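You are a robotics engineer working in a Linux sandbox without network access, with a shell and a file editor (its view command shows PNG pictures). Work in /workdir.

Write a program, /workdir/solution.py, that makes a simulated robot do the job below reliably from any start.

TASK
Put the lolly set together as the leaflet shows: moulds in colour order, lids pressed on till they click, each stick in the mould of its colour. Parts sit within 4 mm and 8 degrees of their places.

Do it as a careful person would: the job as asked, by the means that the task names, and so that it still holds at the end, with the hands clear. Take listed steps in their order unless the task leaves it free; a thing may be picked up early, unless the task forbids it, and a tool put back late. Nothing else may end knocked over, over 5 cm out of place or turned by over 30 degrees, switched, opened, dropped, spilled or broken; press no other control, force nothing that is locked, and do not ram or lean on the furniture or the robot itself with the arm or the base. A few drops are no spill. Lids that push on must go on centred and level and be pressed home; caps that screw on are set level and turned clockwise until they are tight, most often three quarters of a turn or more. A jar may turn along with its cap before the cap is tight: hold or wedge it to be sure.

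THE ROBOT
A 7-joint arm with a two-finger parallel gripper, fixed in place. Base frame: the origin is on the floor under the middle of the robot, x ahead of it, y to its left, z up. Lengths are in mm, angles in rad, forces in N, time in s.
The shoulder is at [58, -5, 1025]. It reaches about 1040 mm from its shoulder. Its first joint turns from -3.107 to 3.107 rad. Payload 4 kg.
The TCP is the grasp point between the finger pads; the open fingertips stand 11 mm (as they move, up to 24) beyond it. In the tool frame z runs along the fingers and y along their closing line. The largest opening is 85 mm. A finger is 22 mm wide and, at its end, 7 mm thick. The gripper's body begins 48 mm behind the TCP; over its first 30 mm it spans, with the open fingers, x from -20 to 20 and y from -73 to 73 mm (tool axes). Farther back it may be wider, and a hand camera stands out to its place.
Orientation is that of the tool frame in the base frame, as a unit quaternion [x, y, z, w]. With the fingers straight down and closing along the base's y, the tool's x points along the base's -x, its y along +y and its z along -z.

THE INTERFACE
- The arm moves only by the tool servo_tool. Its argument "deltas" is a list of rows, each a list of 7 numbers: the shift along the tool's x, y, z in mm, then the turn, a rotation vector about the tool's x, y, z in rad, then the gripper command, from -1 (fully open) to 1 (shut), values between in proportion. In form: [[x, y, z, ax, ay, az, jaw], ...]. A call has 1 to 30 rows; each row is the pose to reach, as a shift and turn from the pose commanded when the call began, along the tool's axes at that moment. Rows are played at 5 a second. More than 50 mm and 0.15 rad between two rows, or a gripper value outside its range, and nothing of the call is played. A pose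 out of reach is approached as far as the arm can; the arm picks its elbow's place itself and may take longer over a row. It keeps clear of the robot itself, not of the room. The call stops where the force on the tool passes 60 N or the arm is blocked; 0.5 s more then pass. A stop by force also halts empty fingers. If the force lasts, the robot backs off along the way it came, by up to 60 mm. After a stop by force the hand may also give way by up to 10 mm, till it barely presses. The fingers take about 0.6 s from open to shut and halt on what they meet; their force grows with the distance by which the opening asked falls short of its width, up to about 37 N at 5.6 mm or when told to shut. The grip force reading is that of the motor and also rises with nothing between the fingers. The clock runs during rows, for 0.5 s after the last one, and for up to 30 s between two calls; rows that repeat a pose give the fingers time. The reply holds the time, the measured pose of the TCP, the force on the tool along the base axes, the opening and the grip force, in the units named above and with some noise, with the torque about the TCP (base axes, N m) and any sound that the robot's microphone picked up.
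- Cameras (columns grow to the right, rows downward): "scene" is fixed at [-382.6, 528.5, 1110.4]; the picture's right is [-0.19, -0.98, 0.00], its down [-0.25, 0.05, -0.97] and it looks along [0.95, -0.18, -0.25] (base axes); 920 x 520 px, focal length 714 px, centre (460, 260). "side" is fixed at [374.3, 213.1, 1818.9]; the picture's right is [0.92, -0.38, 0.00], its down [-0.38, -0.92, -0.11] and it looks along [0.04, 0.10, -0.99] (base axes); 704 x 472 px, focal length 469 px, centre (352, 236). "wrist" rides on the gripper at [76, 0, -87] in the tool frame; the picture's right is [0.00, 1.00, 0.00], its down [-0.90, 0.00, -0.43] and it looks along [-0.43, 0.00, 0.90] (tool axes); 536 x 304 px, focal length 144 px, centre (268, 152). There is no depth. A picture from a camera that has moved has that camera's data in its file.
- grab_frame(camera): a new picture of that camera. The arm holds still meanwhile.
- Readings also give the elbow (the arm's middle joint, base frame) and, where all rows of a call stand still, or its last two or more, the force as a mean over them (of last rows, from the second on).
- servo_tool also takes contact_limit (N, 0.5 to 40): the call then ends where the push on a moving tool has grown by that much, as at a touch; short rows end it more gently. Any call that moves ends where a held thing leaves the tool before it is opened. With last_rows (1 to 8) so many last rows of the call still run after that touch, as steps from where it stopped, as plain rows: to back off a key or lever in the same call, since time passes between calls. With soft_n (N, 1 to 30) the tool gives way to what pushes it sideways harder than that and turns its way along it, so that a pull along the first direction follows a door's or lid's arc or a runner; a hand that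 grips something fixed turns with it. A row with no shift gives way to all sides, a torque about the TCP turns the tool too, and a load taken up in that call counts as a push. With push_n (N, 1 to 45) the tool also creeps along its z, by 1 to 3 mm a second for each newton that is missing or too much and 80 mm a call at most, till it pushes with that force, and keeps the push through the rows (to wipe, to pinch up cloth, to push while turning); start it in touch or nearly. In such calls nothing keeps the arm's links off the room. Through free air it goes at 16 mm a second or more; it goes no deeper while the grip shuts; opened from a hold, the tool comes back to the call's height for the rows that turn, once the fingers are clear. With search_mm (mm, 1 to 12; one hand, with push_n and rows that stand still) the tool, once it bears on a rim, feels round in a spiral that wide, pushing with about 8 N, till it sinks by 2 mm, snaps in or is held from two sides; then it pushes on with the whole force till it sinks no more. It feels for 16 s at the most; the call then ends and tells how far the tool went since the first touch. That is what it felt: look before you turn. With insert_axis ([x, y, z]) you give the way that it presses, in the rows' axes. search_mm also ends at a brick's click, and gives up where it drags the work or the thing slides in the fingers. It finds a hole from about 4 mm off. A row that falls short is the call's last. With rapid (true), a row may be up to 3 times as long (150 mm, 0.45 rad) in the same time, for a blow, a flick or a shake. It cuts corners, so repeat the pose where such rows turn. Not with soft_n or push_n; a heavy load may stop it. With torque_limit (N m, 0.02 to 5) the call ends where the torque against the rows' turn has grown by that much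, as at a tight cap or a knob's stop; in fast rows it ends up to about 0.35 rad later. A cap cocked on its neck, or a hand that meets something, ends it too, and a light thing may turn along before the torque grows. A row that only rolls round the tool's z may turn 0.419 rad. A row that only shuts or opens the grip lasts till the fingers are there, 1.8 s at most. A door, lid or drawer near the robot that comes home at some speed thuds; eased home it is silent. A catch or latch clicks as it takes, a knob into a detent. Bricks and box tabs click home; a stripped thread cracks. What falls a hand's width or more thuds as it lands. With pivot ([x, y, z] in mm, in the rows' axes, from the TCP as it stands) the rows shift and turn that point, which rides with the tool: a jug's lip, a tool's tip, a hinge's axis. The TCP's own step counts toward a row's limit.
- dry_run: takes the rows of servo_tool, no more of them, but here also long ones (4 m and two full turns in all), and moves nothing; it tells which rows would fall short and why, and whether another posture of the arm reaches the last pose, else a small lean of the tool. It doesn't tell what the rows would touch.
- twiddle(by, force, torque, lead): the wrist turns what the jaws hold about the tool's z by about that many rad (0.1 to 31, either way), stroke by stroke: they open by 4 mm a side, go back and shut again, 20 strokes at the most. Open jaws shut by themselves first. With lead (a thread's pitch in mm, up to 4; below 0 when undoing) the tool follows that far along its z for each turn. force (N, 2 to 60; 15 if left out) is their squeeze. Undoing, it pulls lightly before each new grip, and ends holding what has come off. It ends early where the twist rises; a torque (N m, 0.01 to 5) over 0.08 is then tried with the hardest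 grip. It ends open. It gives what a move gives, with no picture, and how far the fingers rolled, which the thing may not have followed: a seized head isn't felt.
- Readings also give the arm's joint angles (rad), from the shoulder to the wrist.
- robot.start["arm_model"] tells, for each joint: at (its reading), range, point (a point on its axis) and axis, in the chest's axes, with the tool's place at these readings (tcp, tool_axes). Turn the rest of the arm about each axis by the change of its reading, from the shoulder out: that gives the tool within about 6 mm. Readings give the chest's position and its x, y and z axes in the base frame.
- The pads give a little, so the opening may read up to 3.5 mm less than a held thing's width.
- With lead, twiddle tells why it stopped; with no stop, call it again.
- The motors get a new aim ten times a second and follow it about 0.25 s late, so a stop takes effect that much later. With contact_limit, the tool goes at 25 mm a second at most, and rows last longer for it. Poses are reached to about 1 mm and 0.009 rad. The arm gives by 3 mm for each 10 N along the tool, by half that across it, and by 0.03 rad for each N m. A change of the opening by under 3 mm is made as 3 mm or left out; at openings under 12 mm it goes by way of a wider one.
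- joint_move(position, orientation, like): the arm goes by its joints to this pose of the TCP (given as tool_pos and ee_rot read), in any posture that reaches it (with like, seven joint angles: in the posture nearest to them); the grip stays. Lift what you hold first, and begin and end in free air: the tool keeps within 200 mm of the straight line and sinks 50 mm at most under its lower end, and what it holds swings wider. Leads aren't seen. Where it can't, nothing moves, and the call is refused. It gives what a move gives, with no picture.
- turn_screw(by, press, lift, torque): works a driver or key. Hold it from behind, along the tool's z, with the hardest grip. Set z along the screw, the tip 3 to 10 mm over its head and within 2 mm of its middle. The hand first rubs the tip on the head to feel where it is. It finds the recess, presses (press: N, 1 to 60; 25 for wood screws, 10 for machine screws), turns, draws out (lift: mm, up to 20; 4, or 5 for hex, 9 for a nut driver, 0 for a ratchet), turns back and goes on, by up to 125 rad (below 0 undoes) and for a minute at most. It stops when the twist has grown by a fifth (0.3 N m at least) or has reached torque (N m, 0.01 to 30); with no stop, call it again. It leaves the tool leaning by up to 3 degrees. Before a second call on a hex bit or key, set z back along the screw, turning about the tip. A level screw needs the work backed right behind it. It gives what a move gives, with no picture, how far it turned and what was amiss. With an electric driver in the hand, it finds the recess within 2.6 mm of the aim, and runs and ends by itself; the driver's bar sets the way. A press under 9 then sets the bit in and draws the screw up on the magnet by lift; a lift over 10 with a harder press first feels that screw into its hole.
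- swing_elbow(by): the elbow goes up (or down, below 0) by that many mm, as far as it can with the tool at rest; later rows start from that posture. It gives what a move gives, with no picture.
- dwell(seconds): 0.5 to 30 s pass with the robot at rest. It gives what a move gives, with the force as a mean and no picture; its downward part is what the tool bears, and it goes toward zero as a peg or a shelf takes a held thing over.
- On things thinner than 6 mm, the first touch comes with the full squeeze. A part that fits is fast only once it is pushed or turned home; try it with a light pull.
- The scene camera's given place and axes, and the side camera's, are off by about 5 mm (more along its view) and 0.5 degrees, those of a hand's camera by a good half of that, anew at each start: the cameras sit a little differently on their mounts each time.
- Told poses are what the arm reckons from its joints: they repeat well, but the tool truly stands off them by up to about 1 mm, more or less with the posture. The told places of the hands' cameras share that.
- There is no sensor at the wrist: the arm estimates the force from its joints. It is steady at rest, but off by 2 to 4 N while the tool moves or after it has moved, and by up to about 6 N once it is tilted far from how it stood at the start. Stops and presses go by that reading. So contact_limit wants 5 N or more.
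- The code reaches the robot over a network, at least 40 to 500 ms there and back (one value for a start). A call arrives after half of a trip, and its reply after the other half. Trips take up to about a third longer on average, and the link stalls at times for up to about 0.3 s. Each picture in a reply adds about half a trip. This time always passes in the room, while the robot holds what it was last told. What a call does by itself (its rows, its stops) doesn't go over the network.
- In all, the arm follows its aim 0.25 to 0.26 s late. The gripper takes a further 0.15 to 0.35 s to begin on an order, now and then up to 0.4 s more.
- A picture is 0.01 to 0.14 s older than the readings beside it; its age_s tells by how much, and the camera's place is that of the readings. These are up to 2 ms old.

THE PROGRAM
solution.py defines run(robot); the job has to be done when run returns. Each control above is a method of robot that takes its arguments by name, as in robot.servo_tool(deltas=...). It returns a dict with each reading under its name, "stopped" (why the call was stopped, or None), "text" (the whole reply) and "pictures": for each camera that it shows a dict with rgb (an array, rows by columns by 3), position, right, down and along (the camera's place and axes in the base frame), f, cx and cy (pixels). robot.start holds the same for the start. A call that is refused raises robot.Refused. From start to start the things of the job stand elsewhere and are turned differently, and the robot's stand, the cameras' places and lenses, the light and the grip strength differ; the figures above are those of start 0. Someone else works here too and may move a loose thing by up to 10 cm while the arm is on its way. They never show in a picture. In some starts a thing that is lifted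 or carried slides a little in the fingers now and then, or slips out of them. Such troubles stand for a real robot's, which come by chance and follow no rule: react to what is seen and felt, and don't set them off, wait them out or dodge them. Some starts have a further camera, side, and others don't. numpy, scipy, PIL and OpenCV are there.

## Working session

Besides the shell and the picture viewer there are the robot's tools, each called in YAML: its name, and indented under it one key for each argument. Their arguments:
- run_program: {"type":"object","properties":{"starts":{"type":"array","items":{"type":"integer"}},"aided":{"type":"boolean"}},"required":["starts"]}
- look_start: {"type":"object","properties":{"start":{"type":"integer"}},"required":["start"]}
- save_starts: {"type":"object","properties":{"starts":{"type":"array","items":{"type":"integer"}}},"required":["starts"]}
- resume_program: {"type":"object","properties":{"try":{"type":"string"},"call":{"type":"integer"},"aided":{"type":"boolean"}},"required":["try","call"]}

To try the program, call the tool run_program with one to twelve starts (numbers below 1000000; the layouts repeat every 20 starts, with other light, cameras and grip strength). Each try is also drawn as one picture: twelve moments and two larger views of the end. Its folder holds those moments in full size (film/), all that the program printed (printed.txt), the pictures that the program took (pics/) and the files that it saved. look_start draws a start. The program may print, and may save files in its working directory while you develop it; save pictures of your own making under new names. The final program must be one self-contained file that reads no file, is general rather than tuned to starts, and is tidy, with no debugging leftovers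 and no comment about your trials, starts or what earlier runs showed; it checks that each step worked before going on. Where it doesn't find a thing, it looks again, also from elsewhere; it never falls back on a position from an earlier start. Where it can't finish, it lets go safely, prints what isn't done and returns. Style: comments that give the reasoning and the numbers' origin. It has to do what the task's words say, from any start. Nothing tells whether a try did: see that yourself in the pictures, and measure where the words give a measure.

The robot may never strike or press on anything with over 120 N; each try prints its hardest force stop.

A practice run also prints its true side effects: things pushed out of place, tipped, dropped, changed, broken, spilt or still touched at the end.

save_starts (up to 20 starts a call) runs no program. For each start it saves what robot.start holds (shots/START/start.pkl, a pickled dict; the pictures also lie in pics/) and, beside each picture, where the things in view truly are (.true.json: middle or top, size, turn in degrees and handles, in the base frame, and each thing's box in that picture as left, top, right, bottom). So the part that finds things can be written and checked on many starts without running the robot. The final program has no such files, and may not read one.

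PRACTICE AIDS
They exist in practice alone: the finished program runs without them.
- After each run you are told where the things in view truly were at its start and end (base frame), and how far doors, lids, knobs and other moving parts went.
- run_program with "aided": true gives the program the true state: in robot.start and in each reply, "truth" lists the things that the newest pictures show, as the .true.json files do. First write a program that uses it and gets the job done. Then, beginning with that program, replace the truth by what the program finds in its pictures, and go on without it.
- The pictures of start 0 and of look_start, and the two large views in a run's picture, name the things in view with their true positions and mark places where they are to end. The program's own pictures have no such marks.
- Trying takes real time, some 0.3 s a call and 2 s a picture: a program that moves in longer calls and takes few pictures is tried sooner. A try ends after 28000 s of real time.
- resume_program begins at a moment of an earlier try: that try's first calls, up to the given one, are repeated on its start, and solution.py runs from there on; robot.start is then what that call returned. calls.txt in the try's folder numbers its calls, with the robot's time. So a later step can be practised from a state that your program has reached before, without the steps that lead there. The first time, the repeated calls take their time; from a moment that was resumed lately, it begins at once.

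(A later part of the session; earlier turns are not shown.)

run_program:
  starts: [2,5,7,8,9,10,12,16]
  aided: true

```text
start 2: the program ran to its end; ended at 64 s after 33 calls; force stops 0; side effects: none; picture: runs/010_start2/film.png
truly, at the start (base frame, mm): lolly rack middle [452.0, 347.0, 773.0], turned -171.0 degrees; red lolly mould middle [213.0, 658.0, 793.0], turned -87.0 degrees; red lolly stick middle [645.0, 193.0, 800.0], turned -47.0 degrees; orange lolly mould middle [94.0, 559.0, 793.0], turned -122.0 degrees; orange lolly stick middle [740.0, 90.0, 800.0], turned -47.0 degrees; yellow lolly mould middle [354.0, 515.0, 793.0], turned 164.0 degrees; yellow lolly stick middle [613.0, 228.0, 800.0], turned -47.0 degrees; green lolly mould middle [296.0, 585.0, 793.0], turned 88.0 degrees; green lolly stick middle [710.0, 123.0, 800.0], turned -47.0 degrees; blue lolly mould middle [180.0, 463.0, 793.0], turned 66.0 degrees; blue lolly stick middle [677.0, 159.0, 800.0], turned -47.0 degrees; drip lid middle [536.0, 175.0, 755.0], turned -41.0 degrees; drip lid middle [614.0, 147.0, 755.0], turned -68.0 degrees; drip lid middle [635.0, 71.0, 755.0], turned -21.0 degrees; drip lid middle [544.0, 18.0, 755.0], turned -73.0 degrees; drip lid middle [620.0, -38.0, 755.0], turned -153.0 degrees
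truly, at the end (base frame, mm): lolly rack middle [452.0, 347.0, 773.0], turned -171.0 degrees; red lolly mould middle [213.0, 658.0, 793.0], turned -87.0 degrees; red lolly stick middle [645.0, 193.0, 800.0], turned -47.0 degrees; orange lolly mould middle [94.0, 559.0, 793.0], turned -122.0 degrees; orange lolly stick middle [740.0, 90.0, 800.0], turned -47.0 degrees; yellow lolly mould middle [354.0, 515.0, 793.0], turned 164.0 degrees; yellow lolly stick middle [613.0, 228.0, 800.0], turned -47.0 degrees; green lolly mould middle [296.0, 585.0, 793.0], turned 88.0 degrees; green lolly stick middle [710.0, 123.0, 800.0], turned -47.0 degrees; blue lolly mould middle [180.0, 463.0, 793.0], turned 66.0 degrees; blue lolly stick middle [677.0, 159.0, 800.0], turned -47.0 degrees; drip lid middle [536.0, 175.0, 755.0], turned -41.0 degrees; drip lid middle [614.0, 147.0, 755.0], turned -68.0 degrees; drip lid middle [635.0, 71.0, 755.0], turned -21.0 degrees; drip lid middle [544.0, 18.0, 755.0], turned -73.0 degrees; drip lid middle [620.0, -38.0, 755.0], turned -153.0 degrees
missing [] ['leaflet', 'mat', 'mat', 'holder', 'block']

start 5: the program ran to its end; ended at 64 s after 36 calls; force stops 0; side effects: none; picture: runs/010_start5/film.png
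truly, at the start (base frame, mm): lolly rack middle [430.0, 418.0, 773.0], turned 92.0 degrees; red lolly mould middle [316.0, 666.0, 793.0], turned 39.0 degrees; red lolly stick middle [654.0, 271.0, 800.0], turned -47.0 degrees; orange lolly mould middle [202.0, 706.0, 793.0], turned -148.0 degrees; orange lolly stick middle [750.0, 168.0, 800.0], turned -47.0 degrees; yellow lolly mould middle [238.0, 481.0, 793.0], turned 48.0 degrees; yellow lolly stick middle [622.0, 305.0, 800.0], turned -47.0 degrees; green lolly mould middle [96.0, 578.0, 793.0], turned 119.0 degrees; green lolly stick middle [719.0, 201.0, 800.0], turned -47.0 degrees; blue lolly mould middle [55.0, 622.0, 793.0], turned 154.0 degrees; blue lolly stick middle [686.0, 237.0, 800.0], turned -47.0 degrees; drip lid middle [577.0, 279.0, 755.0], turned -93.0 degrees; drip lid middle [574.0, 195.0, 755.0], turned -47.0 degrees; drip lid middle [523.0, 135.0, 755.0], turned -109.0 degrees; drip lid middle [617.0, 11.0, 752.0], turned -32.0 degrees; drip lid middle [617.0, 139.0, 755.0], turned 38.0 degrees
truly, at the end (base frame, mm): lolly rack middle [430.0, 418.0, 773.0], turned 92.0 degrees; red lolly mould middle [316.0, 666.0, 793.0], turned 39.0 degrees; red lolly stick middle [654.0, 271.0, 800.0], turned -47.0 degrees; orange lolly mould middle [202.0, 706.0, 793.0], turned -148.0 degrees; orange lolly stick middle [750.0, 168.0, 800.0], turned -47.0 degrees; yellow lolly mould middle [238.0, 481.0, 793.0], turned 48.0 degrees; yellow lolly stick middle [622.0, 305.0, 800.0], turned -47.0 degrees; green lolly mould middle [96.0, 578.0, 793.0], turned 119.0 degrees; green lolly stick middle [719.0, 201.0, 800.0], turned -47.0 degrees; blue lolly mould middle [55.0, 622.0, 793.0], turned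 154.0 degrees; blue lolly stick middle [686.0, 237.0, 800.0], turned -47.0 degrees; drip lid middle [577.0, 279.0, 755.0], turned -93.0 degrees; drip lid middle [574.0, 195.0, 755.0], turned -47.0 degrees; drip lid middle [523.0, 135.0, 755.0], turned -109.0 degrees; drip lid middle [617.0, 11.0, 752.0], turned -32.0 degrees; drip lid middle [617.0, 139.0, 755.0], turned 38.0 degrees
missing [] ['leaflet', 'mat', 'mat', 'holder', 'block']

start 7: the program ran to its end; ended at 73 s after 33 calls; force stops 0; side effects: none; picture: runs/010_start7/film.png
truly, at the start (base frame, mm): lolly rack middle [419.0, 389.0, 773.0], turned 6.0 degrees; red lolly mould middle [243.0, 665.0, 793.0], turned -117.0 degrees; red lolly stick middle [616.0, 228.0, 800.0], turned -42.0 degrees; orange lolly mould middle [128.0, 500.0, 793.0], turned 61.0 degrees; orange lolly stick middle [721.0, 133.0, 800.0], turned -42.0 degrees; yellow lolly mould middle [412.0, 531.0, 751.0], turned -38.0 degrees; yellow lolly stick middle [581.0, 259.0, 800.0], turned -42.0 degrees; green lolly mould middle [316.0, 595.0, 793.0], turned 37.0 degrees; green lolly stick middle [687.0, 164.0, 800.0], turned -42.0 degrees; blue lolly mould middle [221.0, 601.0, 793.0], turned -164.0 degrees; blue lolly stick middle [651.0, 196.0, 800.0], turned -42.0 degrees; drip lid middle [525.0, 213.0, 755.0], turned 54.0 degrees; drip lid middle [648.0, 82.0, 755.0], turned -99.0 degrees; drip lid middle [510.0, 83.0, 755.0], turned 4.0 degrees; drip lid middle [565.0, 12.0, 755.0], turned -86.0 degrees; drip lid middle [638.0, -1.0, 755.0], turned 126.0 degrees
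truly, at the end (base frame, mm): lolly rack middle [419.0, 389.0, 773.0], turned 6.0 degrees; red lolly mould middle [243.0, 665.0, 793.0], turned -117.0 degrees; red lolly stick middle [616.0, 228.0, 800.0], turned -42.0 degrees; orange lolly mould middle [128.0, 500.0, 793.0], turned 61.0 degrees; orange lolly stick middle [721.0, 133.0, 800.0], turned -42.0 degrees; yellow lolly mould middle [412.0, 531.0, 751.0], turned -38.0 degrees; yellow lolly stick middle [581.0, 259.0, 800.0], turned -42.0 degrees; green lolly mould middle [316.0, 595.0, 793.0], turned 37.0 degrees; green lolly stick middle [687.0, 164.0, 800.0], turned -42.0 degrees; blue lolly mould middle [221.0, 601.0, 793.0], turned -164.0 degrees; blue lolly stick middle [651.0, 196.0, 800.0], turned -42.0 degrees; drip lid middle [525.0, 213.0, 755.0], turned 54.0 degrees; drip lid middle [648.0, 82.0, 755.0], turned -99.0 degrees; drip lid middle [510.0, 83.0, 755.0], turned 4.0 degrees; drip lid middle [565.0, 12.0, 755.0], turned -86.0 degrees; drip lid middle [638.0, -1.0, 755.0], turned 126.0 degrees
missing [] ['leaflet', 'mat', 'mat', 'holder', 'block']

start 8: the program ran to its end; ended at 87 s after 44 calls; force stops 0; side effects: none; picture: runs/010_start8/film.png
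truly, at the start (base frame, mm): lolly rack middle [524.0, 285.0, 773.0], turned -67.0 degrees; red lolly mould middle [344.0, 530.0, 793.0], turned 24.0 degrees; red lolly stick middle [714.0, 117.0, 800.0], turned -45.0 degrees; orange lolly mould middle [163.0, 496.0, 793.0], turned -164.0 degrees; orange lolly stick middle [814.0, 17.0, 800.0], turned -45.0 degrees; yellow lolly mould middle [388.0, 426.0, 793.0], turned 30.0 degrees; yellow lolly stick middle [681.0, 150.0, 800.0], turned -45.0 degrees; green lolly mould middle [229.0, 392.0, 793.0], turned -59.0 degrees; green lolly stick middle [782.0, 49.0, 800.0], turned -45.0 degrees; blue lolly mould middle [437.0, 482.0, 793.0], turned -20.0 degrees; blue lolly stick middle [748.0, 84.0, 800.0], turned -45.0 degrees; drip lid middle [566.0, 63.0, 755.0], turned -152.0 degrees; drip lid middle [651.0, -79.0, 755.0], turned 8.0 degrees; drip lid middle [669.0, 54.0, 755.0], turned -50.0 degrees; drip lid middle [838.0, 61.0, 755.0], turned 50.0 degrees; drip lid middle [741.0, 3.0, 755.0], turned -111.0 degrees
truly, at the end (base frame, mm): lolly rack middle [524.0, 285.0, 773.0], turned -67.0 degrees; red lolly mould middle [344.0, 530.0, 793.0], turned 24.0 degrees; red lolly stick middle [714.0, 117.0, 800.0], turned -45.0 degrees; orange lolly mould middle [163.0, 496.0, 793.0], turned -164.0 degrees; orange lolly stick middle [814.0, 17.0, 800.0], turned -45.0 degrees; yellow lolly mould middle [388.0, 426.0, 793.0], turned 30.0 degrees; yellow lolly stick middle [681.0, 150.0, 800.0], turned -45.0 degrees; green lolly mould middle [229.0, 392.0, 793.0], turned -59.0 degrees; green lolly stick middle [782.0, 49.0, 800.0], turned -45.0 degrees; blue lolly mould middle [437.0, 482.0, 793.0], turned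 -20.0 degrees; blue lolly stick middle [748.0, 84.0, 800.0], turned -45.0 degrees; drip lid middle [566.0, 63.0, 755.0], turned -152.0 degrees; drip lid middle [651.0, -79.0, 755.0], turned 8.0 degrees; drip lid middle [669.0, 54.0, 755.0], turned -50.0 degrees; drip lid middle [838.0, 61.0, 755.0], turned 50.0 degrees; drip lid middle [741.0, 3.0, 755.0], turned -111.0 degrees
missing [] ['leaflet', 'mat', 'mat', 'holder', 'block']

start 9: the program ran to its end; ended at 71 s after 34 calls; force stops 0; side effects: none; picture: runs/010_start9/film.png
truly, at the start (base frame, mm): lolly rack middle [600.0, 239.0, 773.0], turned 6.0 degrees; red lolly mould middle [259.0, 370.0, 793.0], turned -60.0 degrees; red lolly stick middle [751.0, 85.0, 800.0], turned -45.0 degrees; orange lolly mould middle [178.0, 444.0, 793.0], turned 95.0 degrees; orange lolly stick middle [850.0, -14.0, 800.0], turned -45.0 degrees; yellow lolly mould middle [428.0, 395.0, 793.0], turned 153.0 degrees; yellow lolly stick middle [717.0, 118.0, 800.0], turned -45.0 degrees; green lolly mould middle [460.0, 459.0, 793.0], turned -117.0 degrees; green lolly stick middle [818.0, 18.0, 800.0], turned -45.0 degrees; blue lolly mould middle [294.0, 312.0, 793.0], turned -174.0 degrees; blue lolly stick middle [784.0, 52.0, 800.0], turned -45.0 degrees; drip lid middle [606.0, 38.0, 755.0], turned -45.0 degrees; drip lid middle [757.0, -147.0, 755.0], turned -173.0 degrees; drip lid middle [734.0, 26.0, 755.0], turned 172.0 degrees; drip lid middle [785.0, -49.0, 755.0], turned 145.0 degrees; drip lid middle [664.0, -118.0, 753.0], turned 87.0 degrees
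truly, at the end (base frame, mm): lolly rack middle [600.0, 239.0, 773.0], turned 6.0 degrees; red lolly mould middle [259.0, 370.0, 793.0], turned -60.0 degrees; red lolly stick middle [751.0, 85.0, 800.0], turned -45.0 degrees; orange lolly mould middle [178.0, 444.0, 793.0], turned 95.0 degrees; orange lolly stick middle [850.0, -14.0, 800.0], turned -45.0 degrees; yellow lolly mould middle [428.0, 395.0, 793.0], turned 153.0 degrees; yellow lolly stick middle [717.0, 118.0, 800.0], turned -45.0 degrees; green lolly mould middle [460.0, 459.0, 793.0], turned -117.0 degrees; green lolly stick middle [818.0, 18.0, 800.0], turned -45.0 degrees; blue lolly mould middle [294.0, 312.0, 793.0], turned -174.0 degrees; blue lolly stick middle [784.0, 52.0, 800.0], turned -45.0 degrees; drip lid middle [606.0, 38.0, 755.0], turned -45.0 degrees; drip lid middle [757.0, -147.0, 755.0], turned -173.0 degrees; drip lid middle [734.0, 26.0, 755.0], turned 172.0 degrees; drip lid middle [785.0, -49.0, 755.0], turned 145.0 degrees; drip lid middle [664.0, -118.0, 753.0], turned 87.0 degrees
missing [] ['leaflet', 'mat', 'mat', 'holder', 'block']

start 10: the program ran to its end; ended at 54 s after 31 calls; force stops 0; side effects: none; picture: runs/010_start10/film.png
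truly, at the start (base frame, mm): lolly rack middle [470.0, 305.0, 773.0], turned -150.0 degrees; red lolly mould middle [217.0, 614.0, 793.0], turned -43.0 degrees; red lolly stick middle [644.0, 188.0, 800.0], turned -45.0 degrees; orange lolly mould middle [173.0, 431.0, 793.0], turned -43.0 degrees; orange lolly stick middle [743.0, 88.0, 800.0], turned -45.0 degrees; yellow lolly mould middle [414.0, 461.0, 751.0], turned 130.0 degrees; yellow lolly stick middle [610.0, 221.0, 800.0], turned -45.0 degrees; green lolly mould middle [301.0, 576.0, 793.0], turned -44.0 degrees; green lolly stick middle [711.0, 120.0, 800.0], turned -45.0 degrees; blue lolly mould middle [118.0, 545.0, 793.0], turned 164.0 degrees; blue lolly stick middle [677.0, 155.0, 800.0], turned -45.0 degrees; drip lid middle [518.0, 129.0, 755.0], turned -7.0 degrees; drip lid middle [615.0, 129.0, 755.0], turned -144.0 degrees; drip lid middle [570.0, 11.0, 755.0], turned -22.0 degrees; drip lid middle [616.0, -45.0, 755.0], turned -103.0 degrees; drip lid middle [773.0, 114.0, 755.0], turned -135.0 degrees
truly, at the end (base frame, mm): lolly rack middle [470.0, 305.0, 773.0], turned -150.0 degrees; red lolly mould middle [217.0, 614.0, 793.0], turned -43.0 degrees; red lolly stick middle [644.0, 188.0, 800.0], turned -45.0 degrees; orange lolly mould middle [173.0, 431.0, 793.0], turned -43.0 degrees; orange lolly stick middle [743.0, 88.0, 800.0], turned -45.0 degrees; yellow lolly mould middle [414.0, 461.0, 751.0], turned 130.0 degrees; yellow lolly stick middle [610.0, 221.0, 800.0], turned -45.0 degrees; green lolly mould middle [301.0, 576.0, 793.0], turned -44.0 degrees; green lolly stick middle [711.0, 120.0, 800.0], turned -45.0 degrees; blue lolly mould middle [118.0, 545.0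, 793.0], turned 164.0 degrees; blue lolly stick middle [677.0, 155.0, 800.0], turned -45.0 degrees; drip lid middle [518.0, 129.0, 755.0], turned -7.0 degrees; drip lid middle [615.0, 129.0, 755.0], turned -144.0 degrees; drip lid middle [570.0, 11.0, 755.0], turned -22.0 degrees; drip lid middle [616.0, -45.0, 755.0], turned -103.0 degrees; drip lid middle [773.0, 114.0, 755.0], turned -135.0 degrees
missing [] ['leaflet', 'mat', 'mat', 'holder', 'block']

start 12: the program ran to its end; ended at 65 s after 33 calls; force stops 0; side effects: none; picture: runs/010_start12/film.png
truly, at the start (base frame, mm): lolly rack middle [326.0, 408.0, 773.0], turned 50.0 degrees; red lolly mould middle [164.0, 508.0, 793.0], turned 43.0 degrees; red lolly stick middle [577.0, 259.0, 800.0], turned -47.0 degrees; orange lolly mould middle [96.0, 552.0, 793.0], turned 14.0 degrees; orange lolly stick middle [673.0, 156.0, 800.0], turned -47.0 degrees; yellow lolly mould middle [280.0, 583.0, 793.0], turned 147.0 degrees; yellow lolly stick middle [545.0, 293.0, 800.0], turned -47.0 degrees; green lolly mould middle [125.0, 739.0, 793.0], turned -110.0 degrees; green lolly stick middle [642.0, 189.0, 800.0], turned -47.0 degrees; blue lolly mould middle [210.0, 682.0, 793.0], turned 28.0 degrees; blue lolly stick middle [609.0, 225.0, 800.0], turned -47.0 degrees; drip lid middle [429.0, 234.0, 754.0], turned -102.0 degrees; drip lid middle [719.0, 177.0, 755.0], turned -164.0 degrees; drip lid middle [469.0, 112.0, 755.0], turned 130.0 degrees; drip lid middle [528.0, 33.0, 755.0], turned -33.0 degrees; drip lid middle [560.0, 105.0, 755.0], turned -145.0 degrees
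truly, at the end (base frame, mm): lolly rack middle [326.0, 408.0, 773.0], turned 50.0 degrees; red lolly mould middle [164.0, 508.0, 793.0], turned 43.0 degrees; red lolly stick middle [577.0, 259.0, 800.0], turned -47.0 degrees; orange lolly mould middle [96.0, 552.0, 793.0], turned 14.0 degrees; orange lolly stick middle [673.0, 156.0, 800.0], turned -47.0 degrees; yellow lolly mould middle [280.0, 583.0, 793.0], turned 147.0 degrees; yellow lolly stick middle [545.0, 293.0, 800.0], turned -47.0 degrees; green lolly mould middle [125.0, 739.0, 793.0], turned -110.0 degrees; green lolly stick middle [642.0, 189.0, 800.0], turned -47.0 degrees; blue lolly mould middle [210.0, 682.0, 793.0], turned 28.0 degrees; blue lolly stick middle [609.0, 225.0, 800.0], turned -47.0 degrees; drip lid middle [429.0, 234.0, 754.0], turned -102.0 degrees; drip lid middle [719.0, 177.0, 755.0], turned -164.0 degrees; drip lid middle [469.0, 112.0, 755.0], turned 130.0 degrees; drip lid middle [528.0, 33.0, 755.0], turned -33.0 degrees; drip lid middle [560.0, 105.0, 755.0], turned -145.0 degrees
missing [] ['leaflet', 'mat', 'mat', 'holder', 'block']

start 16: the program ran to its end; ended at 57 s after 35 calls; force stops 0; side effects: none; picture: runs/010_start16/film.png
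truly, at the start (base frame, mm): lolly rack middle [507.0, 284.0, 773.0], turned -174.0 degrees; red lolly mould middle [350.0, 540.0, 793.0], turned 161.0 degrees; red lolly stick middle [714.0, 117.0, 800.0], turned -45.0 degrees; orange lolly mould middle [395.0, 483.0, 793.0], turned -141.0 degrees; orange lolly stick middle [814.0, 17.0, 800.0], turned -45.0 degrees; yellow lolly mould middle [509.0, 424.0, 751.0], turned 153.0 degrees; yellow lolly stick middle [681.0, 150.0, 800.0], turned -45.0 degrees; green lolly mould middle [235.0, 372.0, 793.0], turned 67.0 degrees; green lolly stick middle [782.0, 49.0, 800.0], turned -45.0 degrees; blue lolly mould middle [152.0, 472.0, 793.0], turned -8.0 degrees; blue lolly stick middle [748.0, 84.0, 800.0], turned -45.0 degrees; drip lid middle [569.0, 97.0, 752.0], turned -41.0 degrees; drip lid middle [649.0, 11.0, 755.0], turned -82.0 degrees; drip lid middle [575.0, -22.0, 755.0], turned 80.0 degrees; drip lid middle [775.0, -41.0, 755.0], turned 165.0 degrees; drip lid middle [670.0, -121.0, 754.0], turned -112.0 degrees
truly, at the end (base frame, mm): lolly rack middle [507.0, 284.0, 773.0], turned -174.0 degrees; red lolly mould middle [350.0, 540.0, 793.0], turned 161.0 degrees; red lolly stick middle [714.0, 117.0, 800.0], turned -45.0 degrees; orange lolly mould middle [395.0, 483.0, 793.0], turned -141.0 degrees; orange lolly stick middle [814.0, 17.0, 800.0], turned -45.0 degrees; yellow lolly mould middle [509.0, 424.0, 751.0], turned 153.0 degrees; yellow lolly stick middle [681.0, 150.0, 800.0], turned -45.0 degrees; green lolly mould middle [235.0, 372.0, 793.0], turned 67.0 degrees; green lolly stick middle [782.0, 49.0, 800.0], turned -45.0 degrees; blue lolly mould middle [152.0, 472.0, 793.0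], turned -8.0 degrees; blue lolly stick middle [748.0, 84.0, 800.0], turned -45.0 degrees; drip lid middle [569.0, 97.0, 752.0], turned -41.0 degrees; drip lid middle [649.0, 11.0, 755.0], turned -82.0 degrees; drip lid middle [575.0, -22.0, 755.0], turned 80.0 degrees; drip lid middle [775.0, -41.0, 755.0], turned 165.0 degrees; drip lid middle [670.0, -121.0, 754.0], turned -112.0 degrees
missing [] ['leaflet', 'mat', 'mat', 'holder', 'block']
```

```bash
cd /workdir; ls; wc -l src/*.py; cat src/a_geom.py src/b_shapes.py
```

```text
cal.pkl
crop.py
dev.py
dev_tail.py
ex1.py
ex2.py
ex3.py
ex4.py
ex5.py
ex6.py
ex7.py
lib0.py
pics
runs
sheet.py
shots
solution.py
src
start0
summ.py
t_cal.py
t_cal2.py
t_cal3.py
t_cal4.py
t_col.py
t_dim.py
t_dim2.py
t_dim3.py
t_dim4.py
t_find.py
t_lid.py
t_ortho.py
v
   81 src/a_geom.py
  144 src/b_shapes.py
  191 src/c_vision.py
  162 src/d_arm.py
  255 src/e_find.py
  227 src/f_scene.py
 1060 total
import cv2
import numpy as np
from scipy import fft, ndimage
from scipy.spatial import ConvexHull
from scipy.spatial.transform import Rotation

# ----------------------------------------------------------------------------
# Poses: 4 x 4 matrices, in mm and rad
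# ----------------------------------------------------------------------------

UP = np.array([0.0, 0.0, 1.0])
norm = np.linalg.norm


def pose(rot=None, pos=(0, 0, 0)):
    out = np.eye(4)
    if rot is not None:
        out[:3, :3] = rot
    out[:3, 3] = pos
    return out


def shift(x, y, z):
    return pose(pos=(x, y, z))


def turn(x, y, z):
    return pose(cv2.Rodrigues(np.array([x, y, z], float))[0])


def nudge(six):
    """The pose made of a shift (first three) and a rotation vector (last three)."""
    return pose(cv2.Rodrigues(np.array(six[3:6], float))[0], six[:3])


def rotvec(a):
    return Rotation.from_matrix(a[:3, :3]).as_rotvec()


def inverse(a):
    return pose(a[:3, :3].T, -a[:3, :3].T @ a[:3, 3])


def carry(a, points):
    return np.asarray(points, float) @ a[:3, :3].T + a[:3, 3]


def raised(a, height):
    return shift(0, 0, height) @ a


def wrap(angle):
    return (angle + np.pi) % (2 * np.pi) - np.pi


def yaw_of(a):
    return np.arctan2(a[1, 0], a[0, 0])


def tilt_of(a):
    return np.arccos(np.clip(a[2, 2], -1, 1))


def flat_pose(x, y, z, yaw):
    return shift(x, y, z) @ turn(0, 0, yaw)


HALF_TURN = turn(0, 0, np.pi)
FINGERS_DOWN = turn(0, np.pi, 0)


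def hand_pose(pos, heading, lean=(0, 0, 0)):
    """Fingers down with the camera looking toward `heading`, then leaned (base axes)."""
    return shift(*pos) @ turn(*lean) @ turn(0, 0, heading) @ FINGERS_DOWN


def heading_and_lean(tool):
    """The reverse of hand_pose."""
    axis = np.cross(-UP, tool[:3, 2])
    lean = axis / max(norm(axis), 1e-9) * np.arctan2(norm(axis), -tool[2, 2])
    return yaw_of(turn(*-lean) @ tool @ FINGERS_DOWN), lean


# ----------------------------------------------------------------------------
# Shapes. Sizes are measured from close pictures of the set and of the hand.
# A part's origin is its middle, x is its thin way, y its wide way, z up.
# ----------------------------------------------------------------------------

def box(x, y, z):
    """Corners of the box with these three (low, high) ranges."""
    return np.array([(a, b, c) for a in x for b in y for c in z], float)


def both(half):
    return (-half, half)


def ring(half_x, half_y, radius, z):
    """A level rectangle with rounded corners."""
    points = []
    for k, (sx, sy) in enumerate(((1, 1), (-1, 1), (-1, -1), (1, -1))):
        for angle in np.pi / 2 * (k + np.array([0, 0.5, 1] if radius else [0])):
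            points.append((sx * (half_x - radius) + radius * np.cos(angle),
                           sy * (half_y - radius) + radius * np.sin(angle), z))
    return np.array(points)


class Solid:
    """A convex body: its corners, face planes, and edges with both faces' normals."""

    def __init__(self, *corners):
        self.corners = np.vstack(corners)
        hull = ConvexHull(self.corners)
        self.planes = np.unique(hull.equations.round(4), axis=0)
        self.middle = self.corners.mean(0)
        self.radius = norm(self.corners - self.middle, axis=1).max()
        self.triangles = self.corners[hull.simplices]
        self.edges = []
        for face, neighbours in enumerate(hull.neighbors):
            for opposite, other in enumerate(neighbours):
                one, two = hull.equations[face, :3], hull.equations[other, :3]
                if other > face and one @ two < 0.999:
                    self.edges.append((*np.delete(self.triangles[face], opposite, 0), one, two))

    def distance(self, points):
        """Signed distance; a little short beyond edges, which errs on the safe side."""
        return (points @ self.planes[:, :3].T + self.planes[:, 3]).max(-1)

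    def hides(self, eye, points):
        """Whether the sight line from the eye to each point runs through the body."""
        gap = self.planes[:, :3] @ eye + self.planes[:, 3] + 0.15  # its own edges stay in sight
        rate = (points - eye) @ self.planes[:, :3].T
        meet = -gap / np.where(abs(rate) < 1e-9, 1e-9, rate)
        enter = np.where(rate < 0, meet, 0).max(1)
        return enter < np.minimum(np.where(rate >= 0, meet, 1).min(1), 1)

    def skin(self, spacing):
        """Points spread over the surface, corners and edges first."""
        points = [self.corners]
        for a, b, _, _ in self.edges:
            points.append(np.linspace(a, b, int(norm(b - a) / spacing) + 2))
        for a, b, c in self.triangles:
            n = int(max(norm(b - a), norm(c - a)) / spacing) + 2
            points.append([a + (b - a) * i / n + (c - a) * j / n for i in range(n) for j in range(n - i)])
        points = np.vstack(points)
        keep = np.unique(np.round(points / spacing), axis=0, return_index=True)[1]
        return np.vstack([self.corners, points[keep]])


class Shape:
    """Convex bodies, and points along their edges for matching with pictures.
    Marks are closed outlines (points, normal) on a face whose inside looks dark."""

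    def __init__(self, solids, marks=(), spacing=3.0, creases=True):
        self.solids = solids
        self.corners = np.vstack([s.corners for s in solids])
        self.radius = norm(self.corners, axis=1).max()
        lines = [(a, b, one, two, s.middle, creases and one @ two < 0.3, False)
                 for s in solids for a, b, one, two in s.edges]
        for outline, normal in marks:
            lines += [(a, b, normal, normal, outline.mean(0), True, True)
                      for a, b in zip(outline, np.roll(outline, 1, 0))]
        rows = []
        for a, b, *rest in lines:
            count = int(round(norm(b - a) / spacing))
            rows += [(a + (b - a) * (k + 0.5) / count, (b - a) / norm(b - a), *rest) for k in range(count)]
        (self.points, self.along, self.face1, self.face2, self.inside,
         self.crease, self.mark) = (np.array(column) for column in zip(*rows))

    def distance(self, points):
        return np.min([s.distance(points) for s in self.solids], axis=0)


def stick_shape():
    handle = Solid(*[ring(5.6 - inset, 9.6 - inset, 3 - 0.6 * inset, z)
                     for inset, z in ((1.5, 52.5), (0, 49.5), (0, 10.5), (1.5, 7.5))])
    blade = Solid(box(both(1.4), both(5), (-48.5, 7.5)), box(both(1.4), both(2), (-52.5, 7.5)))
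    return Shape([handle, blade], spacing=2.5, creases=False)


def rack_shape():
    plates = [box(both(135), both(34), (31.4, 33)), box(both(135), both(39.5), (-33, -24.5))]
    plates += [box((side * 135, side * 133.4), both(34), (-24.5, 31.4)) for side in (-1, 1)]
    holes = [(ring(11.6, 23.7, 0, 33) + [PITCH * k, 0, 0], UP) for k in range(-2, 3)]
    return Shape([Solid(plate) for plate in plates], holes, spacing=6.0)


PITCH = 52.0
RACK = rack_shape()
MOULD = Shape([Solid(ring(11.8, 23.8, 4, 45), ring(8, 20, 4, -45))],
              [(ring(9.7, 21.7, 1.9, 45), UP)], creases=False)
LID = Shape([Solid(box(both(14.65), both(26.63), both(6.8)))], [(ring(1.9, 6.1, 0, 6.8), UP)], spacing=2.5)
STICK = stick_shape()

# Fixed things, with their origin on the table top. The leaflet's is the middle of
# its lower edge; it is an A3 sheet that leans back by 30 degrees, toward its y.
MAT = Shape([Solid(box(both(150), both(120), (0, 8)))], spacing=8.0)
HOLDER = Shape([Solid(box(both(117.5), both(29.5), (0, 20)))],
               [(ring(9.5, 21.5, 0, 20) + [47 * k, 0, 0], UP) for k in range(-2, 3)], spacing=6.0)
BLOCK = Shape([Solid(box(both(118), both(12.5), (0, 38)))], spacing=8.0)
LEAFLET = Shape([Solid(box(both(212), (0, 400), (0, 1)), box(both(212), (150, 400), (1, 262)))], spacing=30.0)


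def fingertip(width):
    """How far the fingertips stand beyond the TCP: they swing on 57 mm links."""
    return 23.9 - 0.94 * (57.15 - np.sqrt(57.15 ** 2 - (width / 2 - 5) ** 2))


def hand_solids(width):
    """The hand in the tool frame. The first two bodies are the pads."""
    half, tip = width / 2, fingertip(width)
    side = [
        np.vstack([box(both(11), (half, half + 7.5), (tip - 38, tip - 3)),
                   box(both(8), (half, half + 7.5), (tip - 3, tip))]),
        box(both(8), (half + 7, half + 14.5), (tip - 45, tip - 6)),
        np.vstack([box(both(15), (half + 1, half + 15), (tip - 39, tip - 50)),
                   box(both(15), (half + 20, half + 35), (tip - 47, tip - 55)),
                   box(both(19.5), (8, 58 + 0.42 * half), (-72, -100)),
                   box(both(19.5), (half - 2, half + 10), (tip - 52, tip - 60))])]
    bodies = [corners * [1, s, 1] for corners in side for s in (1, -1)]
    bodies += [np.vstack([box(both(19), both(23), (-48, -50)), box(both(22), both(45), (-82, -100))]),
               np.vstack([ring(30, 45, 25, -92), ring(45, 45, 44, -115), ring(47, 47, 46, -340)]),
               box((20, 104), both(19), (-132, -80)),      # the hand camera on its bracket
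               box((20, 88), both(48), (-195, -155))]      # the arm's own camera housing
    return [Solid(corners) for corners in bodies]
```

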